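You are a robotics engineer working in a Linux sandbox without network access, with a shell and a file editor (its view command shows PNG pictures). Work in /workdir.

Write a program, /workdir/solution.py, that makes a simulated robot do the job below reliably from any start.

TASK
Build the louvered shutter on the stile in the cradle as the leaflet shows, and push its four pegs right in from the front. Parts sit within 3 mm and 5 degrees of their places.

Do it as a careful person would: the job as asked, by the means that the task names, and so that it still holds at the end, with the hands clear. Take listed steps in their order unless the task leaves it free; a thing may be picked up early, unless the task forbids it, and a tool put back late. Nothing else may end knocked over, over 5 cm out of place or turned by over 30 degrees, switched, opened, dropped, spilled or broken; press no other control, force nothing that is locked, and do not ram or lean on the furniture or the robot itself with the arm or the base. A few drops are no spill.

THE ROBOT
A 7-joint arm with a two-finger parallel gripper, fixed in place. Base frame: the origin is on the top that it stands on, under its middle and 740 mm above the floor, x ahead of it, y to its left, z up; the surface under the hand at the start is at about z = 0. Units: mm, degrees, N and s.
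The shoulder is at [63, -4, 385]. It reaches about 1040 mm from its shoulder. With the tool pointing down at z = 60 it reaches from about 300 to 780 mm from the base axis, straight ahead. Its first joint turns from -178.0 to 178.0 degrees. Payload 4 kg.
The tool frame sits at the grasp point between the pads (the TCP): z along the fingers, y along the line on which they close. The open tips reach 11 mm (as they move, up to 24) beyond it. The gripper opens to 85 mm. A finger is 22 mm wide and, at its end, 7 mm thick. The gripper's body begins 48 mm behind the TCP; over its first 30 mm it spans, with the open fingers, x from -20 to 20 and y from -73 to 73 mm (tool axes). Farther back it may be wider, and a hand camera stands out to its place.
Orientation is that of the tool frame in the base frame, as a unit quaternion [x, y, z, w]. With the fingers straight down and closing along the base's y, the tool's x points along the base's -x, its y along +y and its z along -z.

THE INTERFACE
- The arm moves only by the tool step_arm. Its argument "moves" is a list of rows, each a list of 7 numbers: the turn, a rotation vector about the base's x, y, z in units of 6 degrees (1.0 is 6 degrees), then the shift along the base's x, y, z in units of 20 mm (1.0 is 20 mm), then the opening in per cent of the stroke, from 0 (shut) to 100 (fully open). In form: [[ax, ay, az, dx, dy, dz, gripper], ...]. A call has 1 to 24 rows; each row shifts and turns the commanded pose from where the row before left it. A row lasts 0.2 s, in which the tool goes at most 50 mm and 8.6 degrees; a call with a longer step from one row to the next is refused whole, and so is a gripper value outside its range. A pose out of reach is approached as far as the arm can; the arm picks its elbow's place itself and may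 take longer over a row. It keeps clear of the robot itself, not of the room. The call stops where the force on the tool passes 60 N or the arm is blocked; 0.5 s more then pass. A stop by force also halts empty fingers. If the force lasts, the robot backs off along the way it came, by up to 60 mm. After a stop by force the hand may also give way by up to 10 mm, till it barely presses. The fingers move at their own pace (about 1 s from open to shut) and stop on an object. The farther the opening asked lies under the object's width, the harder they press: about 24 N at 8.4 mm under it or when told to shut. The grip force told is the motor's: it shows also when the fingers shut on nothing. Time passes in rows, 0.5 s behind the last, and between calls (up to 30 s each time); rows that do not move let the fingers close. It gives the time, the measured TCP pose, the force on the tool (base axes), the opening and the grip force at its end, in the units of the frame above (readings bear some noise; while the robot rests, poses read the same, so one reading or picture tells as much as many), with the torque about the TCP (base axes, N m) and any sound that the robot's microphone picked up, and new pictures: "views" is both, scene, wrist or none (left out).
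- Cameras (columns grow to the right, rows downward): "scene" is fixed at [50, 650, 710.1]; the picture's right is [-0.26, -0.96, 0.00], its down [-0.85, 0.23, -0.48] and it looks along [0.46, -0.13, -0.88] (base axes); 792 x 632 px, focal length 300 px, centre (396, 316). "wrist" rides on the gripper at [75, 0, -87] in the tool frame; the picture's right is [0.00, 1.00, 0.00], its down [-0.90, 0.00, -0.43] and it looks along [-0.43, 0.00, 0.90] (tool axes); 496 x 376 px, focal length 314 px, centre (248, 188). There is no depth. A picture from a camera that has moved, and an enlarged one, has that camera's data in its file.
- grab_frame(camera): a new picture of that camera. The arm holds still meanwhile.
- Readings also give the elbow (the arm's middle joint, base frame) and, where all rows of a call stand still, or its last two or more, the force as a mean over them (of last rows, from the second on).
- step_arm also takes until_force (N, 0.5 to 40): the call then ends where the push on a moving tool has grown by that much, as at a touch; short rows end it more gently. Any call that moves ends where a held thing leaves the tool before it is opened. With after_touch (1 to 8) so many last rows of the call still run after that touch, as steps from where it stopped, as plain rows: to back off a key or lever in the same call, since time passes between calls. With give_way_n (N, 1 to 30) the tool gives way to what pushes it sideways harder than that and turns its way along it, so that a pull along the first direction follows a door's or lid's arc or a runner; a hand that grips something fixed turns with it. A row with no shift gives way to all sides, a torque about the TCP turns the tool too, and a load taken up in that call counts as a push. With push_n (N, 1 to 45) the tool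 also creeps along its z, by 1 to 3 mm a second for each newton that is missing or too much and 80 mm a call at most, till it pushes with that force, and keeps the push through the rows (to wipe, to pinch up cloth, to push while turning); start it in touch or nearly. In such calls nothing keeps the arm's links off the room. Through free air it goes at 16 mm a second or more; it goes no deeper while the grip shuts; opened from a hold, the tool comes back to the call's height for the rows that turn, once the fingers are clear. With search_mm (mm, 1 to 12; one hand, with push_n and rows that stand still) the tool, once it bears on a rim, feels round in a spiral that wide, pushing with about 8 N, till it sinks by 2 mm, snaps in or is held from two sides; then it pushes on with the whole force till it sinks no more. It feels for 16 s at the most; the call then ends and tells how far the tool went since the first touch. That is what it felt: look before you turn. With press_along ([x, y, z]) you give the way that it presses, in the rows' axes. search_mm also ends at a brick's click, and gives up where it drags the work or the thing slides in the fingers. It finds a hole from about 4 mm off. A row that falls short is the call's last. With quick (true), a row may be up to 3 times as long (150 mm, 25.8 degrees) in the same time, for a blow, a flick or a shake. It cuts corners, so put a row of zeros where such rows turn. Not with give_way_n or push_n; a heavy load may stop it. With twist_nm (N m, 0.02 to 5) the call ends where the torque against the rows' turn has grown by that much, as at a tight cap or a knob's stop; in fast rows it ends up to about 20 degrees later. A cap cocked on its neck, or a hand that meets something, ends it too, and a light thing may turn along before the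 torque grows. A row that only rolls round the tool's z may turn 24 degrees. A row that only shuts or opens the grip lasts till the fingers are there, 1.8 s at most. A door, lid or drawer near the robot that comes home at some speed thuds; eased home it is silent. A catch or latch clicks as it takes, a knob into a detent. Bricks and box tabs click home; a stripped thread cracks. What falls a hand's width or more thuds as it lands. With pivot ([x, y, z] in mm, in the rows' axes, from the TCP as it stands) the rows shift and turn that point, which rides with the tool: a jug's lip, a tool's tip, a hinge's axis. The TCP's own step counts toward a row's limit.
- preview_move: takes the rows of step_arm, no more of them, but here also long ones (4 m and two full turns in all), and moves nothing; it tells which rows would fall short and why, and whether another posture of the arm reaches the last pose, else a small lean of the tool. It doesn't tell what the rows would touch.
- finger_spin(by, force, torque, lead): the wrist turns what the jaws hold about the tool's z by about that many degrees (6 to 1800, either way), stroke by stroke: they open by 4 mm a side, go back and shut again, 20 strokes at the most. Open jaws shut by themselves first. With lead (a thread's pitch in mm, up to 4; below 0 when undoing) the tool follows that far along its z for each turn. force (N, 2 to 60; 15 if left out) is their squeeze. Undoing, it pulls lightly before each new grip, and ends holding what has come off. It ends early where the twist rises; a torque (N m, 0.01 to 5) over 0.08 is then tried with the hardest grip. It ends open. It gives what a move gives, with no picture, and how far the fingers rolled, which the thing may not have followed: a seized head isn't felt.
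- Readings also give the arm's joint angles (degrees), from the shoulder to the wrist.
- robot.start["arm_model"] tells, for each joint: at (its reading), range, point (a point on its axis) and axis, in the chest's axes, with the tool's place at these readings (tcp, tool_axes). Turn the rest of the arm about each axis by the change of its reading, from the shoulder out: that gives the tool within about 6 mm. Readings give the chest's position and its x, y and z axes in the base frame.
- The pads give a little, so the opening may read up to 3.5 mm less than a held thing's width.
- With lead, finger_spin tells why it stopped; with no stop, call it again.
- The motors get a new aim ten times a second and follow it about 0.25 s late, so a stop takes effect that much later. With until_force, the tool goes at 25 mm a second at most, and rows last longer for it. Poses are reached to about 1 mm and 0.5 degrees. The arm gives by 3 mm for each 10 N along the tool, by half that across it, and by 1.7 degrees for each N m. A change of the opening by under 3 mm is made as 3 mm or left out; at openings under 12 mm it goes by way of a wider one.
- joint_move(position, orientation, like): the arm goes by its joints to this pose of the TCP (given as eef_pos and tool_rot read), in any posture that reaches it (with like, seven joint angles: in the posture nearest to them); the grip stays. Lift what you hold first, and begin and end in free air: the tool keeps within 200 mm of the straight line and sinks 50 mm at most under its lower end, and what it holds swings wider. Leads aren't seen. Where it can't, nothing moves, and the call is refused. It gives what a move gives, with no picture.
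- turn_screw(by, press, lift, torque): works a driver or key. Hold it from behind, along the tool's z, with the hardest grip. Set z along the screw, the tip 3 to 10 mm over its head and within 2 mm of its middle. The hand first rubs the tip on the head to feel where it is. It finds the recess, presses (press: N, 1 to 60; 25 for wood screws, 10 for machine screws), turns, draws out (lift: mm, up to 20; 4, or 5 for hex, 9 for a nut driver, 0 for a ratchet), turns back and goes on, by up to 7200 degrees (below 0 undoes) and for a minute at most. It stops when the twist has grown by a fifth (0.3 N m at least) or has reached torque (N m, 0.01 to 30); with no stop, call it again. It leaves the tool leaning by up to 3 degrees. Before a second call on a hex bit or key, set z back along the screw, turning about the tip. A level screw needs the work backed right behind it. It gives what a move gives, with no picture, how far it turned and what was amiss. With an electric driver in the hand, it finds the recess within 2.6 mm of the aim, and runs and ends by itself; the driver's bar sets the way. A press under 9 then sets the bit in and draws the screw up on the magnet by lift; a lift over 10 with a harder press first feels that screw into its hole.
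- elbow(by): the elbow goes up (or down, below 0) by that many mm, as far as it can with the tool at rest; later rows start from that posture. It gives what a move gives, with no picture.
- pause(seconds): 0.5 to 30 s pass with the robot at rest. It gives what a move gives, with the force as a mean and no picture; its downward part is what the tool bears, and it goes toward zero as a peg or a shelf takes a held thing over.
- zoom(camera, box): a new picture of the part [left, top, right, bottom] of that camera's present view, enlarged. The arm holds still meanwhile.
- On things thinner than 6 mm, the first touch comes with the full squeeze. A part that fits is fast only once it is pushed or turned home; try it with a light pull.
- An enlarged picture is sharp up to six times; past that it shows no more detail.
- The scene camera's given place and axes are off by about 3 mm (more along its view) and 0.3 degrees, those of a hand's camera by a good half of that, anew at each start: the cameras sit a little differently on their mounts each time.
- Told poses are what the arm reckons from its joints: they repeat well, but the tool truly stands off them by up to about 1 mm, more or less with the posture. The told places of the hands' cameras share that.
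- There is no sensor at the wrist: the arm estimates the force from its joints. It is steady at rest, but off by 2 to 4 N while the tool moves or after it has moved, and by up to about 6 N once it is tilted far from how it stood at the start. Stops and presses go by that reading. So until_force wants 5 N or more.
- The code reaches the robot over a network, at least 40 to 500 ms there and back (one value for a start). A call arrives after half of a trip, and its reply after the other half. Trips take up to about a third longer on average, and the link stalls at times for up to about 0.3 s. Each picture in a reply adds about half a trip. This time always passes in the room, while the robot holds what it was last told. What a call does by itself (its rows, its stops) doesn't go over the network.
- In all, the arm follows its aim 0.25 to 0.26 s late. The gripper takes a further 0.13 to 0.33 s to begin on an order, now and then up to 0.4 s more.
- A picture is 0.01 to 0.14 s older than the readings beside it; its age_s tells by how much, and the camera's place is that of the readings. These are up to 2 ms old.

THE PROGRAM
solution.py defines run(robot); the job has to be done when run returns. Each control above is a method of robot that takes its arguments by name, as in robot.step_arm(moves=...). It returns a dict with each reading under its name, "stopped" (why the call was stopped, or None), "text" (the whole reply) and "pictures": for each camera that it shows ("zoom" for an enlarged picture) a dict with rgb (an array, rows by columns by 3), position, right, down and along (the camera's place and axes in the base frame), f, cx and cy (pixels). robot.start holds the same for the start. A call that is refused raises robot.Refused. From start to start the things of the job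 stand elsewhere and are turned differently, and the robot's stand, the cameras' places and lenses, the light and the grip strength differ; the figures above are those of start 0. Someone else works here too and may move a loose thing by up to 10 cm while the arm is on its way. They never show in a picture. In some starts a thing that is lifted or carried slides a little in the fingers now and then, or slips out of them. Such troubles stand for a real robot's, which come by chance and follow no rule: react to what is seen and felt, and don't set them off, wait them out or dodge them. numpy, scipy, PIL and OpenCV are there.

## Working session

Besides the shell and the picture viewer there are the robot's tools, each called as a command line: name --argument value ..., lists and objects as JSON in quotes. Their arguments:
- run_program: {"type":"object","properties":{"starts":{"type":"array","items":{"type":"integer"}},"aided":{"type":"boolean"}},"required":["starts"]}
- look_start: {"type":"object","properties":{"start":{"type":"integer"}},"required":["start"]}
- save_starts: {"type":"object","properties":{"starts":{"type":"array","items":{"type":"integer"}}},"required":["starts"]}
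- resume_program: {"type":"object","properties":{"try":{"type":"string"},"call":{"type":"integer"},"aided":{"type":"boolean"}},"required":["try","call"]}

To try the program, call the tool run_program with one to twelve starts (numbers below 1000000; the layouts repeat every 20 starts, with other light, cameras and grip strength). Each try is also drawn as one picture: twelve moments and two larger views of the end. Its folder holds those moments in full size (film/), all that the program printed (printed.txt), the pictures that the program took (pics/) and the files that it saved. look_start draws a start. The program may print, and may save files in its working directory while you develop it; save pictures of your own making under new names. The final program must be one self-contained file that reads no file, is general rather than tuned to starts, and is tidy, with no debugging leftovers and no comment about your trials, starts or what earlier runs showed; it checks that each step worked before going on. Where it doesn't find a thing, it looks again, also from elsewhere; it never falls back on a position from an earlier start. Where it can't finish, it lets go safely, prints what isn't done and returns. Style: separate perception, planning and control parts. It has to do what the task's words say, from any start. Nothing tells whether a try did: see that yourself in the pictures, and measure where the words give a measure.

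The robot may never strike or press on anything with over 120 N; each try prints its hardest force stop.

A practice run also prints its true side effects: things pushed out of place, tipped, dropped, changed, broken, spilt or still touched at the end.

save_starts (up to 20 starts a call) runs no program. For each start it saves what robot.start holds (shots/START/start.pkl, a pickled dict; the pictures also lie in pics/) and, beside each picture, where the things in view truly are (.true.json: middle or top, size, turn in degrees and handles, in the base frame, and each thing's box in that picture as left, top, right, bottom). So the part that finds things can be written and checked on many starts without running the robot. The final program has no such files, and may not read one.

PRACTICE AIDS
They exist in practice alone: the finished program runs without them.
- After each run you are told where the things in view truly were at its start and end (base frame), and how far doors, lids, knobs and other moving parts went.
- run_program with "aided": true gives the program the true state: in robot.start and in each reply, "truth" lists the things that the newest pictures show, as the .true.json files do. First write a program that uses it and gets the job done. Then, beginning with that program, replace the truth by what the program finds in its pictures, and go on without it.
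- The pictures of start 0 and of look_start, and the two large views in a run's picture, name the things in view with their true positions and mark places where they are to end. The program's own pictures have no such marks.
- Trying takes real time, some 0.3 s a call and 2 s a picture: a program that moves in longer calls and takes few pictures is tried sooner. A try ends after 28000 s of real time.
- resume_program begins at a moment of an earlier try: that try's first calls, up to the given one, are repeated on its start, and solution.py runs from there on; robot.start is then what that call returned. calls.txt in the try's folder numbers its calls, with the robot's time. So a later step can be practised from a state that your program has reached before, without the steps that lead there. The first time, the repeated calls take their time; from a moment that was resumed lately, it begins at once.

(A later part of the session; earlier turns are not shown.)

```bash
cd /workdir; cat src/c_view.py
```

```text
# =============================================================================
# Perception
# =============================================================================

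CHANNELS = np.array([[1 / 3, 1 / 3, 1 / 3], [0.8, 0.0, -0.8], [1.0, -1.0, 0.0]], np.float32)


class View:
    """A picture with its camera, corrected by the camera's measured mounting error."""

    def __init__(self, picture, mount=Pose(), hand=Solid()):
        self.rgb = np.asarray(picture["rgb"], np.float32)
        self.channels = self.rgb @ CHANNELS.T
        self.told = Pose(picture["position"], axes_from(picture["along"], np.asarray(picture["down"])))
        self.camera = self.told @ mount
        self.f = picture["f"]
        self.centre = np.array([picture["cx"], picture["cy"]])
        self.size = np.array(self.rgb.shape[1::-1])
        self.clear = self.free_of(hand.grown(1.5))

    def remount(self, mount):
        self.camera = self.told @ mount

    def project(self, points, camera=None):
        local = (camera or self.camera).local(points)
        return self.centre + self.f * local[..., :2] / np.maximum(local[..., 2:], 1.0)

    def inside(self, pixels, margin=2.0):
        return np.all((pixels > margin) & (pixels < self.size - margin), axis=-1)

    def box_round(self, points, camera):
        """The part of the picture, of the same shape, that shows the points to this camera with a margin."""
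        pixels = self.project(points, camera)
        size = self.size * np.clip(((np.ptp(pixels, axis=0) + 16) / self.size).max(), 1 / 5, 1)
        corner = np.clip((pixels.min(axis=0) + pixels.max(axis=0) - size) / 2, 0, self.size - size)
        return [int(round(value)) for value in (*corner, *(corner + size))]

    def free_of(self, solid):
        """A map of the picture that is 0 where the solid shows and 1 elsewhere."""
        free = np.ones(self.rgb.shape[:2], np.uint8)
        for corners in solid.corners():
            if self.camera.local(corners)[:, 2].min() > 5:
                cv2.fillConvexPoly(free, cv2.convexHull(self.project(corners).astype(np.int32)), 0)
        return free.astype(np.float32)

    @staticmethod
    def sample(image, pixels):
        """Values of the picture, or of a map of its size, at a 2-D array of pixels."""
        grid = np.asarray(pixels, np.float32) - 0.5
        return cv2.remap(image, grid[..., 0], grid[..., 1], cv2.INTER_LINEAR, borderMode=cv2.BORDER_REPLICATE)

    def shows(self, points, obstacles=Solid()):
        """Whether each point lies in the picture, hidden by neither the hand nor the obstacles."""
        pixels = self.project(points)
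        clear = self.sample(self.clear, pixels[None])[0] > 0.99
        return self.inside(pixels, 3) & clear & ~obstacles.grown(-0.9).hides(self.camera.p, points)


class EdgeMatches:
    """Where the edges of a part, expected at a pose, really lie in a view.

    `lighter` says that the part is lighter than what lies behind it; holes are always darker.
    """

    MIN_CONTRAST = 4.0
    BLEED = 0.36  # Pixels by which the lighter side of a strong edge spreads into the darker.

    def __init__(self, view, kind, pose, reach, obstacles, lighter):
        outline = kind.outline
        sight = unit(pose.local(view.camera.p) - outline.points)
        outline = outline.where((np.sum(sight * outline.seen, axis=1) > 0.25 * outline.rim)
                                & (np.sum(sight * outline.unseen, axis=1) <= 0))
        outline = outline.where(view.shows(pose(outline.points), obstacles + kind.solid.at(pose)))
        self.view, self.outline, self.expected = view, outline, outline
        self.found, self.across, self.scale = np.empty((0, 2)), np.empty((0, 2)), np.empty(0)
        if len(outline.points):
            self._search(pose, reach, outline.rim | lighter)

    def _search(self, pose, reach, darker_outside):
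        view, outline = self.view, self.outline
        points = pose(outline.points)
        pixels = view.project(points)
        along = unit(view.project(points + outline.along @ pose.R.T) - pixels)
        across = along[:, ::-1] * [1, -1]
        outward = view.project(points + outline.outward @ pose.R.T) - pixels
        across *= np.where(np.sum(across * outward, axis=1) < 0, -1, 1)[:, None]
        scale = view.f / view.camera.local(points)[:, 2]
        span = max(1.5, reach * np.median(scale))
        offsets = np.arange(-np.ceil(span) - 2, np.ceil(span) + 2.1, 0.5)
        line = pixels[:, None] + offsets[None, :, None] * across[:, None]
        width = np.clip(0.6 * np.median(scale), 0.7, 4.0)
        profile = np.mean([view.sample(view.channels, line + k * width * along[:, None])
                           for k in (-1, -0.5, 0, 0.5, 1)], axis=0)
        slope = cv2.GaussianBlur(np.gradient(profile, 0.5, axis=1), (7, 1), 1.2)
        strength = np.linalg.norm(slope, axis=2)
        usable = (slope[..., 0] * darker_outside[:, None] <= 0) & view.inside(line, 1)
        score = np.where(usable & (view.sample(view.clear, line) > 0.5), strength, 0.0)
        peaks = np.zeros_like(score, bool)
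        peaks[:, 2:-2] = (strength[:, 2:-2] >= strength[:, 1:-3]) & (strength[:, 2:-2] > strength[:, 3:-1])
        merit = np.where(peaks, np.sqrt(score) * np.exp(-0.5 * (offsets / span) ** 2), 0.0)
        best = np.clip(merit.argmax(axis=1), 1, len(offsets) - 2)
        rows = np.arange(len(best))
        before, top, after = (strength[rows, best + k] for k in (-1, 0, 1))
        shift = np.clip(0.5 * (before - after) / np.minimum(before - 2 * top + after, -1e-6), -1, 1)
        good = (merit[rows, best] > 0) & (top > self.MIN_CONTRAST)
        inner, outer = (profile[rows, np.clip(best + k, 0, len(offsets) - 1), 0] + 1 for k in (-4, 4))
        bleed = self.BLEED * np.tanh(np.log(inner / outer))
        self.found = (pixels + (offsets[best] + 0.5 * shift - bleed)[:, None] * across)[good]
        self.outline, self.across, self.scale = outline.where(good), across[good], scale[good]

    def misses(self, pose, camera=None):
        """How far, in pixels, each edge point at this pose lies from its match."""
        pixels = self.view.project(pose(self.outline.points), camera)
        return np.sum((pixels - self.found) * self.across, axis=1)


def robust(misses, worth=60):
    """Residuals that discount outliers and together count as no more than `worth` readings."""
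    return np.sign(misses) * np.sqrt(np.log1p(misses ** 2) * min(1.0, worth / len(misses)))


class Fit:
    """A part's pose, refined from a guess until its outline lies on the pictures' edges.

    `freedom` gives, for the part's three shifts and three turns, how far the guess may be
    off; zero holds that coordinate. `support` is the share of the visible outline that
    ends up on an edge, `end_support` that of its crosswise edges, and `count` the number
    of points that do.
    """

    def __init__(self, views, kind, guess, freedom, reaches=(4.0, 2.0, 0.8), obstacles=Solid(), lighter=False):
        freedom = np.asarray(freedom, float)
        free, change = freedom > 0, np.zeros(6)
        self.pose, self.support, self.end_support, self.count = guess, 0.0, 0.0, 0
        for reach in reaches:
            self.matches = [EdgeMatches(view, kind, self.pose, reach, obstacles, lighter) for view in views]
            if sum(len(m.found) for m in self.matches) < 8:
                return
            noise = np.concatenate([np.maximum(0.4, 0.15 * reach * m.scale) for m in self.matches])

            def residuals(values):
                change[free] = values
                pose = guess.nudged(change)
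                misses = np.concatenate([m.misses(pose) for m in self.matches])
                return np.concatenate([robust(misses / noise), values / freedom[free]])

            change[free] = least_squares(residuals, change[free], x_scale=freedom[free], max_nfev=20, ftol=1e-4).x
            self.pose = guess.nudged(change)
        self.close = [np.abs(m.misses(self.pose)) < np.maximum(0.9, 0.3 * m.scale) for m in self.matches]
        along = np.concatenate([m.outline.along[close, 0] for m, close in zip(self.matches, self.close)])
        expected = np.concatenate([m.expected.along[:, 0] for m in self.matches])
        self.count, self.support = len(along), len(along) / len(expected)
        self.end_support = (np.sum(np.abs(along) < 0.5) + 2) / (np.sum(np.abs(expected) < 0.5) + 2)


def calibrate(views, stile):
    """The hand camera's mounting error and the lower stile's pose, from several views of it."""
    fits = [Fit([view], LOWER_STILE, stile, (5, 5, 5, 0.5, 0.5, 1), lighter=True) for view in views]
    matches = [fit.matches[0] for fit in fits if fit.support > 0.5]
    doubt = np.array([2, 2, 2, 0.2, 0.2, 0.2, 10, 10, 0.5, 0.05, 0.05, 2])

    def residuals(values):
        mount, pose = Pose().nudged(values[:6]), stile.nudged(values[6:])
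        return np.concatenate([values / doubt]
                              + [robust(m.misses(pose, m.view.told @ mount) / 1.5) for m in matches])

    values = least_squares(residuals, np.zeros(12), x_scale=doubt).x
    return Pose().nudged(values[:6]), stile.nudged(values[6:])


# -----------------------------------------------------------------------------
# Finding parts from above.

def ramp(values, low, high):
    return np.clip((values - low) / (high - low), 0, 1)


def colour_map(rgb, colour, table):
    """How well each pixel, from 0 to 1, has the named colour, judged against the table's."""
    relative = (cv2.GaussianBlur(rgb, (3, 3), 0.6) + 1) / table.astype(np.float32)
    total = relative.sum(axis=2)
    light = np.log(total / 3)
    warm, red = ((relative[..., 0] - relative[..., channel]) / total for channel in (2, 1))
    if colour == "bright":
        return ramp(light, 0.0, 1.0)
    if colour == "cream":
        return ramp(light, 0.2, 0.5) * ramp(warm, 0.17, 0.12)
    if colour == "white":
        return ramp(light, 0.3, 0.6) * ramp(warm, 0.08, 0.05)
    if colour == "yellow":
        return ramp(light, 0.0, 0.3) * ramp(warm, 0.1, 0.17)
    if colour == "brown":
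        return ramp(light, 0.65, 0.4) * ramp(red, 0.025, 0.06)
    return ramp(light, 0.4, 0.25) * ramp(warm, 0.08, 0.05)


def table_colour(view):
    """The commonest dark grey in a view of the table."""
    pixels = view.rgb[view.clear > 0]
    light = pixels.mean(axis=1)
    grey = np.ptp(pixels, axis=1) < 0.3 * light
    return np.median(pixels[grey & (light < 1.25 * np.percentile(light[grey], 30))], axis=0)


class Plan:
    """A map, seen from above, of where the views show a pattern's colour at some level."""

    def __init__(self, views, pattern, table, level, centre, radius, obstacles=Solid()):
        ticks = np.arange(-radius, radius, pattern.cell)
        self.pattern = pattern
        self.points = np.stack(np.meshgrid(centre[0] + ticks, centre[1] + ticks, [level]), axis=-1)[:, :, 0]
        total, weight = np.zeros((2, len(ticks), len(ticks)), np.float32)
        for view in views:
            pixels = view.project(self.points)
            steep = unit(view.camera.p - self.points)[..., 2] ** 4
            share = view.inside(pixels) * view.sample(view.clear * view.free_of(obstacles), pixels) * steep
            total += share * view.sample(colour_map(view.rgb, pattern.colour, table), pixels)
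            weight += share
        self.likeness = (total / np.maximum(weight, 0.01) - 0.5) * (weight > 0.01)

    def _kernel(self, patches, angle, size):
        cell = self.pattern.cell
        ticks = (np.arange(2 * size + 1) - size) * cell
        x = ticks[None] * cos(angle) + ticks[:, None] * sin(angle)
        y = ticks[:, None] * cos(angle) - ticks[None] * sin(angle)
        kernel = np.zeros(x.shape, np.float32)
        for x0, x1, y0, y1 in patches:
            cover = ramp(np.minimum(np.minimum(x - x0, x1 - x), np.minimum(y - y0, y1 - y)) / cell, -0.5, 0.5)
            kernel += cover / cover.sum() / len(patches)
        return kernel

    def candidates(self, least, most):
        """Scores, from 0 to 1, and poses at which the map looks like the pattern, best first."""
        pattern = self.pattern
        extent = np.abs(pattern.face + pattern.around).max()
        size = int(1.2 * extent / pattern.cell) + 1
        best, angles = np.zeros((2, *self.likeness.shape), np.float32)
        for angle in np.arange(0, 180 if pattern.reversible else 360, np.degrees(2 * pattern.cell / extent)):
            kernel = self._kernel(pattern.face, angle, size) - self._kernel(pattern.around, angle, size)
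            score = cv2.filter2D(self.likeness, -1, kernel, borderType=cv2.BORDER_CONSTANT)
            angles[score > best] = angle
            best = np.maximum(best, score)
        peaks = np.argwhere((best > least) & (best == cv2.dilate(best, np.ones((9, 9)))))
        peaks = sorted(map(tuple, peaks), key=lambda peak: -best[peak])[:most]
        return [(best[peak], Pose(self.points[peak], turn(angles[peak] * EZ))) for peak in peaks]


def find_lower_stile(view, centre, robot_place):
    """The pose of the stile in the cradle, with its front (-y) away from the robot, or None."""
    plan = Plan([view], LOWER_STILE.pattern, table_colour(view), 54, centre, 420)
    fits = [Fit([view], LOWER_STILE, pose.shifted(-18 * EZ), (5, 5, 0, 0, 0, 1.5), lighter=True)
            for _, pose in plan.candidates(0.1, 4)]
    fits = [fit for fit in fits if fit.support > 0.55 and fit.count > 150]
    if not fits:
        return None
    pose = max(fits, key=lambda fit: fit.support).pose
    return pose if pose.local(robot_place)[1] > 0 else pose.reversed()


def find_leaflet(views, table, stile):
    """The pose of the leaflet's lower edge, which faces the cradle, or None."""
    plan = Plan(views, LEAFLET_FOOT, table, 0, stile([150, 150, 0]), 480, STAND)
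    return next((pose for _, pose in plan.candidates(0.55, 8) if pose.local(stile.p)[1] < 0), None)


def fit_lying(views, kind, guess, ground, reaches=(4.0, 2.0, 0.8)):
    """The fit of a part near a guess: as it would rest on the ground's solids, or else askew like the guess."""
    rest, fits = settled(kind, guess, ground), []
    if Part(kind, guess).lies_like(rest, 7.5):
        rough = Fit(views, kind, rest, (5, 5, 0, 0, 0, 5), reaches[:-1], ground)
        fits.append(Fit(views, kind, settled(kind, rough.pose, ground), (2, 2, 0, 0, 0, 1), reaches[-2:], ground))
    if not fits or (fits[0].support < 0.6 and not Part(kind, guess).lies_like(rest, 0.5)):
        fits.append(Fit(views, kind, guess, (3, 3, 1, 1, 1, 2), reaches, ground))
    return max(fits, key=lambda fit: fit.support)


def fit_held(views, held, tool, obstacles):
    """The fit of a held part, which can slide and turn only in the plane of the pads.

    The long stile shows too little of its ends to tell a slide along it.
    """
    closing = np.abs(held.pose.R[1]) > 0.5
    slides = [0.2 if held.kind is UPPER_STILE else 3, 2, 2]
    freedom = (*np.where(closing, 0.3, slides), *np.where(closing, 3, 0.45))
    fits = []
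    for swing in (0, 4, -4, 8, -8, 13, -13, 19, -19):
        guess = tool @ held.pose.turned(swing * EY, 8 * EZ)
        fits.append(Fit(views, held.kind, guess, freedom, (4.0, 1.5, 0.7), obstacles))
        if fits[-1].support > 0.8:
            break
    return max(fits, key=lambda fit: fit.support)


def fit_placed(views, part, obstacles):
    """The fit of a part that is in its known place, which shows the small errors of the hand's pose there."""
    shifts = 1.5 - 0.8 * np.abs(part.pose.R[2])
    return Fit(views, part.kind, part.pose, (*shifts, *(0.1 * np.abs(part.pose.R[2]))), (3.0, 1.2, 0.6), obstacles)


def find_parts(views, kind, count, table, centre, ground, hidden):
    """Up to `count` loose parts of a kind; the hidden solids are left out of the pictures."""
    guesses = [guess for level in kind.pattern.levels
               for guess in Plan(views, kind.pattern, table, level, centre, 660, hidden).candidates(0.5, count + 4)]
    found = []
    for score, guess in sorted(guesses, key=lambda guess: -guess[0]):
        if any(part.solid.distance(guess.p[None] * [1, 1, 0] + part.pose.p * EZ)[0] < 0
               and (kind is PEG or abs(part.pose.x @ guess.x) > 0.95) for _, part in found):
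            continue
        fit = fit_lying(views, kind, settled(kind, guess, ground), ground)
        if score + fit.support > 1.15:
            found.append((score + fit.support, Part(kind, fit.pose)))
    return [part for _, part in sorted(found, key=lambda item: -item[0])[:count]]


# -----------------------------------------------------------------------------
# Finding a part that may lie in any way.

def stray_spots(views, kind, table, centre, known):
    """Scores and places where the kind's colour shows with no known solid to explain it."""
    reach, width = max(6.0, kind.half[0] / 2), 0.7 * kind.half[1]
    patch = Pattern(kind.pattern.colour, [], [(-reach, reach, -width, width)], [], kind.pattern.cell)
    return [(score, pose.p) for level in (10, 45)
            for score, pose in Plan(views, patch, table, level, centre, 660, known.grown(3)).candidates(0.12, 300)]


class Silhouettes:
    """Where some views show a kind's colour round a spot (1) and where they don't (-1).

    They tell nothing (0) where a known solid shows, or a stretch of that colour too broad for a part.
    """

    def __init__(self, views, kind, table, known, spot):
        self.views, self.kind, self.spot, self.maps = views, kind, spot, []
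        for view in views:
            colour = colour_map(view.rgb, kind.pattern.colour, table)
            size = int((kind.width + 45) * view.f / np.linalg.norm(view.camera.p - spot))
            broad = cv2.morphologyEx((colour > 0.3).astype(np.uint8), cv2.MORPH_OPEN, np.ones((size, size)))
            narrow = 1 - cv2.dilate(broad, np.ones((9, 9)))
            self.maps.append(view.clear * view.free_of(known.grown(1.5)) * narrow * (2 * colour - 1))

    def _votes(self, points):
        """Each view's value at a 2-D array of points."""
        pixels = [view.project(points) for view in self.views]
        return np.array([view.sample(values, where) * view.inside(where)
                         for view, values, where in zip(self.views, self.maps, pixels)])

    def _cover(self, places, axes):
        """For each pose, the area of the kind's colour that the part would cover, less that of other colours."""
        points = self.kind.solid.skin(self.kind.length / 9) * 0.9
        points = places[:, None] + points @ axes.transpose(0, 2, 1)
        votes = np.where(points[..., 2] < -1, -1, self._votes(points)).mean(axis=2)
        faces = np.prod(self.kind.half) / self.kind.half
        areas = [np.abs(np.einsum("ij,ijk->ik", unit(view.camera.p - places), axes)) @ faces for view in self.views]
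        return (votes * areas).sum(axis=0)

    def poses(self):
        """Poses near the spot that match the silhouettes, found by trying many and varying the best."""
        spot, length, random = self.spot, self.kind.length, np.random.default_rng(0)
        ticks = np.linspace(-1, 1, 70) * (0.7 * length + 50)
        grid = np.stack(np.meshgrid(spot[0] + ticks, spot[1] + ticks, np.arange(3, 150, 5)), axis=-1)
        votes = self._votes(grid.reshape(len(ticks), -1, 3)).reshape(len(self.views), -1)
        hull = grid.reshape(-1, 3)[(votes.min(axis=0) > -0.3) & (votes.sum(axis=0) > 1.2)]
        if len(hull) < 10:
            return []
        first, second = hull[random.integers(len(hull), size=(2, 3000))]
        along = unit(second - first + random.normal(size=first.shape))
        across = unit(np.cross(along, random.normal(size=first.shape)))
        places, axes = (first + second) / 2, np.stack([along, across, np.cross(along, across)], axis=2)
        for spread in np.geomspace(length / 12, 0.7, 14):
            best = np.repeat(np.argsort(-self._cover(places, axes))[:100], 15)
            steps = spread * random.normal(size=(len(best), 6)) * random.random((len(best), 1))
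            places = places[best] + steps[:, :3]
            axes = axes[best] @ Rotation.from_rotvec(2 * steps[:, 3:] / [self.kind.width, length, length]).as_matrix()
        return [Pose(places[i], axes[i]) for i in np.argsort(-self._cover(places, axes))[:60:20]]


def find_stray(views, kind, table, spot, known, ground):
    """A part near a spot that is not one of the known solids, however it lies, or None."""
    sides = range(4 // len(kind.alike))
    fits = [Fit(views, kind, pose @ quarter_turns(count), (4, 4, 4, 10, 3, 3), (5.0, 2.5, 1.2, 0.8), ground)
            for pose in Silhouettes(views, kind, table, known, spot).poses() for count in sides]
    fit = max(fits, key=lambda fit: fit.count * fit.support, default=None)
    if fit is None or fit.support < 0.5:
        return None
    pose = max((fit.pose @ quarter_turns(count) for count in kind.alike), key=lambda pose: pose.z[2])
    return Part(kind, fit_lying(views, kind, pose, ground, (2.5, 1.5, 0.8)).pose, stray=True)
```

```bash
cd /workdir; cat dev/dry.py; cat dev/why.py dev/ck.py dev/st.py; grep -n -B14 FAILED tmp/bulk1.txt | cut -c1-190 | head -120
```

```text
"""dry run: planning only, perfect perception, random drops.  usage: dry.py pdrop seed layouts..."""
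__name__='x'; exec(open('/workdir/dev/feas.py').read())
import types,traceback
class Refused(Exception): pass
class Dry:
    Refused=Refused
    def __init__(s,st,kin):
        s.start=st; s.kin=kin; s.pose=Pose(st['eef_pos'],Rotation.from_quat(st['tool_rot']).as_matrix()); s.q=np.array(st['joint angles']); s.w=85.; s.stop=0; s.drop=None; s.events=[]; s.n=0
    def reading(s,stopped=None):
        s.n+=1
        return {'eef_pos':s.pose.p,'tool_rot':Rotation.from_matrix(s.pose.R).as_quat(),'joint angles':s.q,'ft_force':np.zeros(3),'width':s.w,'stopped':stopped}
    def tick(s,dt):
        if s.drop is None or B.arm.held is None: return False
        s.drop-=dt
        if s.drop>0: return False
        s.drop=None; s.stop=0; s.w=0; land(B.arm.held.kind,s.pose@B.arm.held.pose); return True
    def step_arm(s,moves,**k):
        for m in moves:
            p=s.pose.turned(np.array(m[:3])*6).shifted(np.array(m[3:6])*20); q=s.kin.nearest(p,s.q)
            if q is None: say('  ! unreachable row',p.p.round(),s.q.round()); return s.reading('fell short')
            if np.abs(q-s.q)[3:].max()>40: say('  ! jump',s.q.round(),q.round())
            s.pose,s.q=p,q; s.w=max(m[6]*0.85,s.stop)
            if m[6]>0: s.stop=0
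            if s.tick(0.2): return s.reading('left the tool')
        s.tick(0.0); s.drop=s.drop and max(s.drop-0.7,0.01)
        return s.reading()
    def joint_move(s,position,like,orientation):
        like=np.array(like); sw=s.kin.sweep(s.q,like)
        for p,q in sw:
            s.pose,s.q=p,q
            if s.tick(2.8/len(sw)): return s.reading('left the tool')
        s.pose=Pose(position,Rotation.from_quat(orientation).as_matrix()); return s.reading()
def say(*a): OUT.append(' '.join(map(str,a)))
def land(kind,pose,side=None,spread=25):
    w=B.world; ground=w.solid()
    for i in range(200):
        upright=abs(pose.x[2])>0.7 or kind is PEG
        yaw=RNG.uniform(0,360) if upright else bearing(pose.x)+RNG.normal()*20
        p=Pose(pose.p*[1,1,0]+RNG.normal(size=3)*[1,1,0]*(spread+25*(upright and kind is not PEG)+i/4),turn(yaw*EZ))
        k=(RNG.choice([0,0,0,1]) if kind is RAIL else RNG.choice([0,0,0,0,1,2,3]) if kind is UPPER_STILE else 0) if side is None else side
        r=settled(kind,p,ground) if k==0 else on_table(kind,p@quarter_turns(-k))
        if r.z[2]<0.85 and k==0: continue
        if (ground+STAND).distance(r(kind.skin)).min()<(-3 if k==0 else -0.1) or w.overhang(r.p[None])[0]>25 or r.p[2]>60: continue
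        break
    part=Part(kind,r,True); HIDDEN.append(part); say('  drop',kind.name,'side',part.side,'at',w.stile.local(r.p).round(),'x',(w.stile.R.T@r.x).round(2),'z%.2f'%r.z[2],'r%.0f'%np.hypot(*r.p[:2]))
class F:
    def __init__(s,p): s.pose=p; s.support=s.end_support=1; s.count=100
fit_lying=lambda views,kind,guess,*a: F(guess)
fit_held=lambda views,held,tool,ob: F(tool@held.pose)
fit_placed=lambda views,part,ob: F(part.pose)
Arm.view=lambda s,points=None: types.SimpleNamespace(camera=s.pose@s.camera,clear=1,free_of=lambda x:1)
def _survey(s):
    s.overview(s.OVERVIEW)
    for part in list(HIDDEN): _examine(s,part.kind,part.pose.p)
def _examine(s,kind,spot):
    views=[]; points=spot*[1,1,0]+[[x,y,25] for x in (-30,30) for y in (-30,30)]
    for _ in range(3): views+=s.look_at(points,240+0.6*kind.length,unlike=[v.camera.p for v in views])
    if len(views)<3: say('  ! views',len(views))
    part=next(p for p in HIDDEN if p.kind is kind); HIDDEN.remove(part); part.stray=True; s.world.loose.append(part); return True
Lookout.survey=_survey; Lookout.examine=_examine
class Loose(list):
    def remove(s,p): list.remove(s,p); HIDDEN.append(p)
_take=Porter.take
def take(s,pick):
    R.stop=0; s.arm.set_opening0=s.arm.set_opening
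    def so(o):
        if o==0: R.stop=pick.grip.width; HIDDEN.remove(pick.part); R.drop=RNG.uniform(0.1,7) if RNG.random()<PD else None
        return Arm.set_opening(s.arm,o)
    s.arm.set_opening=so
    if pick.cost>3.5 or pick.part.stray: say('  take',pick.part.kind.name,gd(pick.grip),'c%.1f'%pick.cost)
    try: return _take(s,pick)
    finally: del s.arm.set_opening
Porter.take=take
_lay=Porter.lay
def lay(s,rest):
    part=_lay(s,rest)
    if rest.z[2]<0.95:
        k=Part(part.kind,rest).side; k=0 if k in part.kind.alike else k
        part.pose=on_table(part.kind,Pose(rest.p,turn(bearing(rest.x)*EZ))@quarter_turns(-k)); say('  turned to',part.side)
    return part
Porter.lay=lay
_drag=Porter.drag
def drag(s,part):
    a=part.pose.p.copy(); t=time.time(); _drag(s,part); say('  drag',part.kind.name,(s.world.stile.R.T@(part.pose.p-a)).round(),'%.0fs'%(time.time()-t))
    if abs(part.pose.z[2])>0.85 and part.side==0: part.pose=settled(part.kind,part.pose,s.world.solid(part))
Porter.drag=drag
_pinch=Builder.pinch_peg
def pinch(s,*a): _pinch(s,*a); return 0
Builder.pinch_peg=pinch
_poke=Builder.poke_peg
def poke(s,*a): _poke(s,*a); return 0
Builder.poke_peg=poke
_print=print
def print(*a): say(' *',*a)
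def fresh(s,seed=0,pd=0):
    global B,R,HIDDEN,OUT,RNG,PD
    w,pl,h=setup(s); st=start(s); R=Dry(st,pl.kinematics); B=Builder(R); B.world.__dict__.update(w.__dict__); B.world.loose=Loose(w.loose); HIDDEN=[]; OUT=[]; RNG=np.random.default_rng(seed*100+s); PD=pd
    return B
def job(s,seed,pd):
    fresh(s,seed,pd); t=time.time(); ok=True
    for name,step in B.steps()[1:]:
        n=len(OUT)
        try: ok=B.attempt(name,step)
        except Exception: say(traceback.format_exc()); ok=False
        if len(OUT)>n: OUT.insert(n,' = '+name)
        if not ok: break
    return ok,name,time.time()-t
if sys.argv[0].endswith('dry.py'):
  for s in map(int,sys.argv[3:]):
    ok,name,t=job(s,int(sys.argv[2]),float(sys.argv[1])); _print('LAYOUT',s,'OK' if ok else 'FAILED '+name,'%.0fs'%t,R.n,flush=True)
    last=None
    for l in OUT:
        if l!=last: _print(l)
        last=l
def why(t):
    _print('start',t.start.p.round(),t.start.z.round(2),t.first.round(),'goal',t.goal.p.round(),t.goal.z.round(2),t.last.round(),'rooms',np.round(t.rooms,1))
    for lane in t._lanes(-135.):
      for level in t.LEVELS:
        up,over=t._raised(t.start,t.first,level),t._raised(t.goal,t.last,level)
        if up[1] is None or over[1] is None: _print(len(lane),level,'raise',up[1] is None,over[1] is None); continue
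        stations=[up,*t._between(up,over,lane),over]
        if any(j is None for _,j in stations): _print(len(lane),level,'station unreachable',[p.p.round() for p,j in stations if j is None]); continue
        across=[s for (_,a),(_,b) in zip(stations,stations[1:]) for s in t.kinematics.sweep(a,b)][:-1]
        f=lambda p,j:(round(t.planner.link_clearance(j,t.obstacles)),round(t.planner.hand_clearance(p,t.opening,t.obstacles,t.held),1))
        bad=[(i,len(across),p.p.round(),f(p,j),round(min(12,t._room(p)),1)) for i,(p,j) in enumerate(across) if not t._clear(p,j,min(12,t._room(p)))]
        legs=[(n,p.p.round(),f(p,j)) for n,leg,(_,j),room in zip('rd',(straight(t.start,up[0]),straight(t.goal,over[0])),(up,over),t.rooms) for p in leg if not t._clear(p,j,min(6,room))]
        _print(len(lane),level,'across',len(bad),bad[:1],bad[-1:],'legs',legs[:1])
exec(open('/workdir/dev/env.py').read())
def load_ck(path):
    d=pickle.load(open(path,'rb')); w=World(); parts=lambda L:[Part(KINDS[n],Pose(*p)) for n,p in L]
    w.fixtures={k:Solid(*v) for k,v in d['fix'].items() if k!='table'}; w.loose=parts(d['loose']); w.built=parts(d['built']); w.stile=Pose(*d['stile']); w.table_outline=d['outline']
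    pl=Planner(Kinematics(d['start']),w)
    return d,w,pl,Handling(pl)
exec(open('/workdir/dev/ck.py').read())
def pics_before(run,t,n=3,mount=Pose()):
    """the last n wrist pictures taken up to robot time t"""
    calls=[l.split() for l in open(run+'/calls.txt')]
    shots=[float(c[1]) for c in calls if c[3]=='grab_frame']
    files=sorted(glob.glob(run+'/pics/*wrist.png'),key=lambda f:int(os.path.basename(f).split('_')[0]))[1:]
    assert len(shots)==len(files),(len(shots),len(files))
    return [wview(f,mount=mount) for f,s in zip(files,shots) if s<=t+0.6][-n:]
219-  drop slat side 0 at [-326. -107.  -21.] x [-1.    0.08 -0.  ] z1.00 r295
220- * slat 7: the slat slipped out of the fingers
221-  take slat p[-67   0  18] z[ 0.3  0.  -0.9] c1.9
222-  drop slat side 0 at [-349.  -73.  -33.] x [0.98 0.19 0.  ] z1.00 r275
223- * slat 7: the slat slipped out of the fingers
224-  take slat p[-57   0  24] z[ 0.3  0.  -0.9] c3.0
225- = slat 10
226-  drop slat side 0 at [-487. -108.    3.] x [ 0.84 -0.54  0.  ] z1.00 r389
227- * slat 10: the slat slipped out of the fingers
228-  take slat p[-81   0   4] z[ 0.9  0.  -0.4] c2.7
229- = peg 3
230-  drop peg side 0 at [362.  44. -28.] x [-0.54  0.84 -0.  ] z1.00 r584
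231- * peg 3: the peg slipped out of the fingers
232-  take peg p[-13   0  21] z[ 0.3  0.  -0.9] c1.0
233:LAYOUT 8 FAILED slat 8 57s 407
--
241-  drag slat [ 11. -11.  -0.] 3s
242-  take slat p[-30   0  22] z[ 0.  0. -1.] c3.6
243- = slat 6
244-  drop slat side 0 at [-198.  -92.  -25.] x [ 0.94  0.34 -0.07] z0.98 r410
245- * slat 6: the slat slipped out of the fingers
246-  take slat p[-63   0  16] z[ 0.  0. -1.] c2.4
247- = slat 7
248-  drop slat side 0 at [-311. -173.  -13.] x [0.86 0.49 0.18] z0.97 r490
249- * slat 7: the slat slipped out of the fingers
250-  take slat p[-63   0  16] z[ 0.  0. -1.] c0.6
251- = slat 8
252-  drop slat side 0 at [-169. -163.  -27.] x [ 0.97  0.25 -0.  ] z0.94 r485
253- * slat 8: the slat slipped out of the fingers
254- * slat 8: no way to take the slat
255:LAYOUT 9 FAILED upper stile 61s 404
--
571- * slat 8: the slat slipped out of the fingers
572-  take slat p[-57   0  24] z[ 0.3  0.  -0.9] c2.5
573- = peg 1
574-  drop peg side 0 at [313. -61. -28.] x [ 0.28 -0.96  0.  ] z1.00 r634
575- * peg 1: the peg slipped out of the fingers
576-  take peg p[-13   0  21] z[ 0.3  0.  -0.9] c1.4
577- = peg 2
578-  drop peg side 0 at [241. -46. -28.] x [ 0.31 -0.95  0.  ] z1.00 r564
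579- * peg 2: the peg slipped out of the fingers
580-  take peg p[12  0 16] z[ 0.  0. -1.] c1.4
581- = peg 3
582-  drop peg side 0 at [269. -36. -28.] x [-0.85  0.53 -0.  ] z1.00 r584
583- * peg 3: the peg slipped out of the fingers
584-  take peg p[-10   0  20] z[ 0.2  0.  -1. ] c0.7
585:LAYOUT 2 FAILED peg 2 49s 525
--
855-  drop peg side 0 at [332. -12. -28.] x [-0.66 -0.76  0.  ] z1.00 r675
856- * peg 1: the peg slipped out of the fingers
857-  take peg p[-13   0  21] z[ 0.3  0.  -0.9] c1.1
858-  drop peg side 0 at [290. -89. -26.] x [-0.47 -0.86  0.19] z0.98 r681
859- * peg 1: the peg slipped out of the fingers
860-  take peg p[-16   0  21] z[ 0.5  0.  -0.9] c2.1
861- = peg 3
862-  drop peg side 0 at [  81. -107.  -16.] x [-0.13 -0.99 -0.  ] z1.00 r541
863- * peg 3: the peg slipped out of the fingers
864-  take peg p[ 0  0 18] z[ 0.  0. -1.] c0.6
865- = peg 4
866-  drop peg side 0 at [347.  23. -28.] x [-0.66 -0.75  0.  ] z1.00 r672
867- * peg 4: the peg slipped out of the fingers
868-  take peg p[-10   0  20] z[ 0.2  0.  -1. ] c0.9
869:LAYOUT 9 FAILED peg 4 67s 551
--
894- * peg 4: the peg slipped out of the fingers
895-  take peg p[-15   0  21] z[ 0.4  0.  -0.9] c1.8
896-  drop peg side 0 at [127.  79. -28.] x [-0.24  0.97  0.  ] z1.00 r452
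897- * peg 4: the peg slipped out of the fingers
898-  take peg p[12 -3 18] z[ 0.   0.3 -1. ] c1.8
899- * peg 4: no clear route
900-  take peg p[12 -3 18] z[ 0.   0.3 -1. ] c1.8
901- * peg 4: no clear route
902-  take peg p[12 -3 18] z[ 0.   0.3 -1. ] c1.8
903- * peg 4: no clear route
904-  take peg p[12 -3 18] z[ 0.   0.3 -1. ] c1.8
905- * peg 4: no clear route
906-  take peg p[12 -3 18] z[ 0.   0.3 -1. ] c1.8
907- * peg 4: no clear route
908:LAYOUT 10 FAILED slat 6 35s 271
909- = slat 4
910-  drop slat side 0 at [-452.  -76.   -2.] x [ 0.92 -0.06  0.39] z0.92 r390
911- * slat 4: the slat slipped out of the fingers
912-  take slat p[-64   0  10] z[ 0.9  0.  -0.4] c2.4
913- = slat 5
914-  drop slat side 0 at [-436.  -33.    3.] x [1.   0.07 0.  ] z1.00 r346
915- * slat 5: the slat slipped out of the fingers
916-  take slat p[-64   0  10] z[ 0.9  0.  -0.4] c1.3
917- = slat 6
918-  drop slat side 0 at [-343. -149.  -27.] x [0.96 0.27 0.  ] z0.94 r422
919- * slat 6: the slat slipped out of the fingers
920- * slat 6: no way to take the slat
921:LAYOUT 11 FAILED slat 4 31s 233
```

```bash
cd /workdir/runs/026_start4; grep -n "=====" log.txt | tail -3; awk '/===== upper stile/{f=1} f' log.txt | cut -c1-200 | grep -v "jm \|REFUSED" | head -70
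```

```text
260:[581 1235] ===== slat 9
356:[812 1768] ===== slat 10
381:[868 1886] ===== upper stile
[868 1886] ===== upper stile
[877 1909] fit lying upper stile [ 0.57 -0.44  0.  ] rv [ 0.    0.   -0.07] sup 0.85 end 0.46 n 284
[878 1911] feel 0.3 err [-0.2 -0.7  0.1] F [ 0.6 -0.3 -0.2] T [0.07, 0.05, 0.09]
[879 1913] opening 0 -> 30.1 grip 34.8
[883 1921] fit held upper stile [-0.92  0.08  0.26] rv [-0.01  3.72  0.81] sup 0.34 end 1.00 n 35
[883 1921] PRINT upper stile: the upper stile has shifted in the fingers
[888 1931] STOP the held thing left the tool; the commanded pose is now the measured one F [0.7, -0.2, -0.2]
[888 1931] PRINT upper stile: the upper stile slipped out of the fingers
[909 1985] fit lying upper stile [-0.08 -0.01 -0.  ] rv [-0.04  0.    0.  ] sup 0.98 end 0.92 n 1828
[909 1985] stray upper stile [317. 586.  23.] 3 ('[312.66 589.47  21.36] rv [115.37  45.12  25.16]', array([0.73, 0.68, 0.  ]), array([ 0.58, -0.62, -0.53]))
[909 1985] survey [('upper stile', [313.0, 589.0, 21.0])] missing []
[909 1985] turnplan upper stile 3 None
[909 1985] dragplan upper stile (array([313., 589.,  63.]), array([ 0.,  0., -1.]), array([24.,  0.,  0.]))
[913 2000] feel 0.7 err [0.2 0.2 1.1] F [-0.4 -1.4  4.5] T [-0.08, -0.1, -0.02]
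[926 2030] fit lying upper stile [-0.07 -0.05 -0.  ] rv [0.05 0.   0.01] sup 0.83 end 0.96 n 981
[926 2030] stray upper stile [337. 589.  21.] 3 ('[336.16 593.81  14.63] rv [84.46 35.85 36.19]', array([0.69, 0.72, 0.  ]), array([ 0.72, -0.69,  0.  ]))
[926 2030] turnplan upper stile 3 None
[926 2030] dragplan upper stile (array([336., 594.,  54.]), array([ 0.,  0., -1.]), array([-4., -3., -0.]))
[930 2045] STOP stopped in row 5: the force on the tool changed by as much as was asked; the commanded pose now lies on the row's line, as far along as the tool got F [0.2, 0.8, 0.3]
[931 2046] STOP stopped in row 3: the force on the tool changed by as much as was asked; the commanded pose now lies on the row's line, as far along as the tool got F [0.4, 0.6, -0.2]
[931 2046] feel 11.3 err [ 0.   0.5 10.5] F [ 0.4  0.6 -0.2] T [-0.2, -0.1, 0.09]
[944 2076] fit lying upper stile [-0.03 -0.05 -0.01] rv [0.06 0.   0.  ] sup 0.78 end 0.97 n 964
[944 2076] stray upper stile [332. 591.  15.] 3 ('[334.53 593.24  14.55] rv [84.55 35.86 36.21]', array([0.69, 0.72, 0.  ]), array([ 0.72, -0.69,  0.  ]))
[944 2076] turnplan upper stile 3 None
[944 2076] dragplan upper stile (array([335., 593.,  54.]), array([ 0.,  0., -1.]), array([-4., -3., -0.]))
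[948 2091] STOP stopped in row 5: the force on the tool changed by as much as was asked; the commanded pose now lies on the row's line, as far along as the tool got F [-0.2, 1.1, 0.7]
[949 2092] STOP stopped in row 3: the force on the tool changed by as much as was asked; the commanded pose now lies on the row's line, as far along as the tool got F [0.8, 0.9, 0.2]
[949 2092] feel 11.2 err [ 0.3  0.6 10.8] F [0.8 0.9 0.2] T [-0.28, -0.03, 0.06]
[962 2122] fit lying upper stile [ 0.09  0.06 -0.01] rv [-0.06 -0.    0.01] sup 0.78 end 0.88 n 963
[962 2122] stray upper stile [330. 591.  15.] 3 ('[333.4  593.46  14.62] rv [ -42.44  100.1  -100.02]', array([-0.69, -0.72, -0.  ]), array([ 0.72, -0.69,  0.  ]))
[962 2122] turnplan upper stile 1 None
[962 2122] dragplan upper stile (array([333., 593.,  54.]), array([ 0.,  0., -1.]), array([-4., -3., -0.]))
[966 2137] STOP stopped in row 5: the force on the tool changed by as much as was asked; the commanded pose now lies on the row's line, as far along as the tool got F [0.0, 0.1, 0.8]
[967 2138] STOP stopped in row 3: the force on the tool changed by as much as was asked; the commanded pose now lies on the row's line, as far along as the tool got F [0.1, 0.8, -0.1]
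[967 2138] feel 10.1 err [-0.1  0.4 10.4] F [ 0.1  0.8 -0.1] T [-0.25, -0.13, 0.17]
[980 2168] fit lying upper stile [-0.01 -0.05 -0.  ] rv [0.04 0.   0.  ] sup 0.80 end 0.93 n 953
[980 2168] stray upper stile [329. 591.  15.] 3 ('[333.23 594.36  14.16] rv [84.26 35.76 36.24]', array([0.69, 0.72, 0.  ]), array([ 0.72, -0.69,  0.01]))
[980 2168] turnplan upper stile 3 None
[980 2168] dragplan upper stile (array([333., 594.,  53.]), array([ 0.,  0., -1.]), array([-4., -3., -0.]))
[984 2183] STOP stopped in row 5: the force on the tool changed by as much as was asked; the commanded pose now lies on the row's line, as far along as the tool got F [0.1, -0.5, 0.3]
[985 2184] STOP stopped in row 3: the force on the tool changed by as much as was asked; the commanded pose now lies on the row's line, as far along as the tool got F [0.5, -0.1, 0.6]
[985 2184] feel 10.9 err [ 0.2  0.7 11.1] F [ 0.5 -0.1  0.6] T [0.08, -0.12, 0.07]
[998 2214] fit lying upper stile [-0.17 -0.06 -0.01] rv [ 0.09 -0.    0.01] sup 0.80 end 0.94 n 996
[998 2214] stray upper stile [329. 592.  14.] 3 ('[331.83 594.08  14.67] rv [85.1  36.06 36.08]', array([0.69, 0.72, 0.  ]), array([ 0.72, -0.69, -0.01]))
[998 2214] turnplan upper stile 3 None
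[998 2214] dragplan upper stile (array([332., 594.,  54.]), array([ 0.,  0., -1.]), array([-4., -3., -0.]))
[1002 2229] STOP stopped in row 5: the force on the tool changed by as much as was asked; the commanded pose now lies on the row's line, as far along as the tool got F [0.5, -0.5, 1.2]
[1003 2230] STOP stopped in row 3: the force on the tool changed by as much as was asked; the commanded pose now lies on the row's line, as far along as the tool got F [0.8, 0.3, 0.6]
[1003 2230] feel 10.3 err [ 0.1  0.2 10.3] F [0.8 0.3 0.6] T [-0.03, -0.03, 0.17]
[1016 2259] fit lying upper stile [-0.   -0.04 -0.01] rv [0.06 0.   0.  ] sup 0.80 end 0.97 n 996
[1016 2259] stray upper stile [328. 592.  15.] 3 ('[330.82 595.47  14.35] rv [85.15 36.08 36.04]', array([0.69, 0.72, 0.  ]), array([ 0.72, -0.69, -0.01]))
[1016 2259] turnplan upper stile 3 None
[1016 2259] dragplan upper stile (array([331., 595.,  54.]), array([ 0.,  0., -1.]), array([-4., -3., -0.]))
[1020 2275] STOP stopped in row 5: the force on the tool changed by as much as was asked; the commanded pose now lies on the row's line, as far along as the tool got F [0.1, 0.4, 0.0]
[1021 2276] STOP stopped in row 3: the force on the tool changed by as much as was asked; the commanded pose now lies on the row's line, as far along as the tool got F [-0.7, 0.0, -0.3]
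[1021 2276] feel 11.5 err [ 0.5  0.6 10.8] F [-0.7  0.  -0.3] T [0.03, -0.21, 0.06]
[1034 2306] fit lying upper stile [-0.01  0.04 -0.01] rv [-0.05 -0.   -0.  ] sup 0.79 end 0.94 n 982
[1034 2306] stray upper stile [326. 593.  14.] 3 ('[330.36 597.96  14.38] rv [-42.56 100.47 -99.75]', array([-0.69, -0.72, -0.  ]), array([ 0.72, -0.69, -0.01]))
[1034 2306] turnplan upper stile 1 None
[1034 2306] dragplan upper stile (array([330., 598.,  54.]), array([ 0.,  0., -1.]), array([-4., -3., -0.]))
[1038 2321] STOP stopped in row 5: the force on the tool changed by as much as was asked; the commanded pose now lies on the row's line, as far along as the tool got F [-0.8, 0.2, 1.5]
[1039 2322] STOP stopped in row 3: the force on the tool changed by as much as was asked; the commanded pose now lies on the row's line, as far along as the tool got F [-0.2, 0.5, 0.2]
[1039 2322] feel 11.5 err [ 0.2  0.6 10.9] F [-0.2  0.5  0.2] T [0.01, -0.17, 0.04]
[1052 2351] fit lying upper stile [ 0.02  0.03 -0.  ] rv [-0.05 -0.    0.  ] sup 0.81 end 0.97 n 977
[1052 2351] stray upper stile [326. 595.  14.] 3 ('[329.16 598.09  14.57] rv [ -42.3    99.85 -100.25]', array([-0.69, -0.72, -0.  ]), array([ 0.72, -0.69,  0.01]))
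[1052 2351] PRINT upper stile: the upper stile lies badly
[1071 2403] fit lying upper stile [-0.07  0.02  0.  ] rv [-0.07  0.   -0.  ] sup 0.79 end 0.96 n 983
[1071 2403] stray upper stile [331. 598.  18.] 3 ('[329.08 598.16  14.49] rv [-42.53 100.41 -99.86]', array([-0.69, -0.72, -0.  ]), array([ 0.72, -0.69, -0.  ]))
[1071 2403] survey [('upper stile', [329.0, 598.0, 14.0])] missing []
[1071 2403] turnplan upper stile 1 None
```

```bash
cd /workdir/runs/026_start7; awk '/===== upper stile/{f=1} f' log.txt | cut -c1-200 | grep -v "jm \|REFUSED" | grep -v "feel\|opening" | head -40;  awk '/===== peg 4/{f=1} f' log.txt | cut -c1-200 | grep -v "jm \|REFUSED" | head -30
```

```text
[502 1211] ===== upper stile
[513 1234] fit lying upper stile [ 0.59 -0.73  0.  ] rv [ 0.    0.   -0.09] sup 0.55 end 0.71 n 242
[513 1234] PRINT upper stile: the upper stile is not where it was
[537 1292] fit lying upper stile [ 0.   -0.04 -0.09] rv [-1.15  0.07  0.05] sup 0.69 end 0.18 n 555
[537 1292] stray upper stile [ 141. -212.   18.] 3 ('[ 158.27 -219.03   17.2 ] rv [  1.29  -0.3  -21.18]', array([ 0.93, -0.36,  0.  ]), array([-0.01, -0.02,  1.  ]))
[537 1292] survey [('upper stile', [158.0, -219.0, 17.0])] missing []
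[544 1317] fit lying upper stile [-3.36 -0.66  0.43] rv [-0.03  0.95 -0.18] sup 0.51 end 0.36 n 168
[544 1317] PRINT upper stile: the upper stile is not where it was
[568 1375] fit lying upper stile [ 3.05 -0.22  0.62] rv [-1.76  0.04  0.07] sup 0.69 end 0.09 n 535
[568 1375] stray upper stile [ 141. -212.   18.] 3 ('[ 158.21 -219.46   18.  ] rv [  0.     0.   -21.13]', array([ 0.93, -0.36,  0.  ]), array([0., 0., 1.]))
[568 1375] survey [('upper stile', [158.0, -219.0, 18.0])] missing []
[575 1398] fit lying upper stile [-15.02  -0.59  -0.  ] rv [ 0.    0.   -0.17] sup 0.44 end 0.21 n 166
[575 1398] PRINT upper stile: the upper stile is not where it was
[599 1450] fit lying upper stile [ 0.22 -0.38  2.32] rv [0.1  0.48 0.08] sup 0.94 end 0.86 n 698
[599 1450] stray upper stile [ 141. -212.   18.] 3 ('[ 141.32 -212.66   18.  ] rv [  0.     0.   -21.16]', array([ 0.93, -0.36,  0.  ]), array([0., 0., 1.]))
[599 1450] survey [('upper stile', [141.0, -213.0, 18.0])] missing []
[606 1473] fit lying upper stile [-0.36 -0.81  0.  ] rv [ 0.    0.   -0.21] sup 0.58 end 0.68 n 194
[612 1486] fit held upper stile [-0.05  1.57 -4.79] rv [-0.75  0.06 -0.01] sup 0.99 end 1.00 n 119
[612 1486] fit built rail [ 0.68  0.22 -1.56] rv [ 0.  0. -0.] sup 0.95 end 0.94 n 76
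[614 1490] fit held upper stile [-0.05 -0.22 -3.52] rv [ 0.1   0.36 -0.05] sup 0.93 end 1.00 n 115
[614 1490] fit built rail [ 0.12  0.23 -1.15] rv [-0.01 -0.   -0.  ] sup 0.94 end 0.96 n 100
[623 1512] STOP stopped in row 10: the force on the tool changed by as much as was asked; the commanded pose now lies on the row's line, as far along as the tool got F [0.7, 0.2, -1.1]
[624 1514] STOP stopped in row 3: the force on the tool changed by as much as was asked; the commanded pose now lies on the row's line, as far along as the tool got F [-0.4, -0.2, -1.9]
[624 1514] lower_stile 11.5
[627 1518] STOP stopped in row 4: the force on the tool changed by as much as was asked; the commanded pose now lies on the row's line, as far along as the tool got F [-0.6, 1.0, 0.0]
[628 1519] STOP stopped in row 3: the force on the tool changed by as much as was asked; the commanded pose now lies on the row's line, as far along as the tool got F [0.2, 1.0, -0.6]
[628 1519] lower_stile 11.4
[631 1523] STOP stopped in row 5: the force on the tool changed by as much as was asked; the commanded pose now lies on the row's line, as far along as the tool got F [-1.6, 0.1, -0.1]
[632 1525] STOP stopped in row 3: the force on the tool changed by as much as was asked; the commanded pose now lies on the row's line, as far along as the tool got F [-1.5, 0.0, -0.3]
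[632 1525] lower_stile 11.3
[637 1532] fit held upper stile [-0.04  0.59 -1.69] rv [-0.23 -0.23  0.23] sup 0.98 end 1.00 n 120
[637 1532] fit built rail [ 0.61  0.7  -1.41] rv [-0.02  0.   -0.  ] sup 0.92 end 0.91 n 73
[639 1535] fit held upper stile [-0.03  0.1   0.51] rv [ 0.08 -0.14 -0.04] sup 0.98 end 1.00 n 121
[639 1535] fit built rail [ 0.3   0.35 -1.55] rv [-0.01 -0.   -0.  ] sup 0.93 end 0.93 n 90
[648 1559] lower_stile -0.8
[650 1563] check
[651 1563] fit built upper stile [-0.36  1.9  -0.7 ] rv [-0.   -0.    0.13] sup 0.99 end 1.00 n 150
[651 1563] ===== peg 1
[655 1571] fit lying peg [-0.76 -1.41  0.  ] rv [0.   0.   0.34] sup 0.94 end 0.92 n 82
[665 1589] fit held peg [-0.6  -0.9   1.13] rv [-0.11 -0.25 -0.49] sup 1.00 end 1.00 n 42
[780 1845] ===== peg 4
[785 1857] fit lying peg [ 0.68 -0.48 -0.  ] rv [0. 0. 1.] sup 0.98 end 1.00 n 81
[786 1861] feel -0.3 err [-0.1 -0.6 -0.2] F [-0.2  0.1  0.1] T [-0.39, 0.11, 0.03]
[787 1863] opening 0 -> 46.0 grip 26.5
[792 1874] fit held peg [ 1.14 -1.39  2.12] rv [-0.55  0.41 -1.29] sup 0.97 end 1.00 n 63
[794 1879] feel 1.4 err [-0.4  0.1  1.2] F [ 0.  -0.6 -0.4] T [-0.21, 0.52, 0.24]
[795 1880] opening 54.0 -> 54.0 grip 0.3
[799 1890] fit lying peg [-1.8  -0.33  0.  ] rv [0.   0.   1.21] sup 0.98 end 0.98 n 88
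[800 1894] feel -0.4 err [ 0.   0.1 -0.1] F [ 0.6  1.3 -1.6] T [-0.39, 0.19, -0.12]
[801 1895] opening 0 -> 16.0 grip 26.9
[803 1899] INJECT peg at [172. -84. 179.]
[804 1901] SOUND heard: thud
[806 1904] opening 0 -> 0.0 grip 21.6
[806 1904] PRINT peg 4: the peg slipped out of the fingers (injected)
[829 1959] stray peg [254. 296.   8.] 3 None
[853 2021] fit lying peg [ 0.02  0.28 -0.01] rv [-0.01 -0.15 -0.48] sup 0.61 end 1.00 n 14
[853 2021] stray peg [254. 296.   8.] 3 ('[182.42 365.12   7.33] rv [ -7.49 -35.95 -81.55]', array([ 0.02, -0.88,  0.48]), array([-0.33,  0.45,  0.83]))
[853 2021] survey [('peg', [182.0, 365.0, 7.0])] missing []
[853 2021] turnplan peg 0 None
[853 2021] dragplan peg None
[853 2021] PRINT peg 4: no way to take the peg
[876 2078] fit lying peg [ 1.08 -0.9  -0.19] rv [-0.1   0.18  1.34] sup 0.49 end 1.00 n 20
[876 2078] stray peg [254. 296.   8.] 3 ('[179.59 364.65  11.06] rv [ 10.47 -39.08 -66.58]', array([ 0.22, -0.89,  0.4 ]), array([-0.58,  0.21,  0.79]))
[876 2078] survey [('peg', [180.0, 365.0, 11.0])] missing []
[876 2078] turnplan peg 0 None
[876 2078] dragplan peg None
[876 2078] PRINT peg 4: no way to take the peg
[899 2135] stray peg [254. 296.   8.] 3 None
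[923 2198] stray peg [254. 296.   8.] 3 None
[923 2198] survey [] missing ['peg']
```

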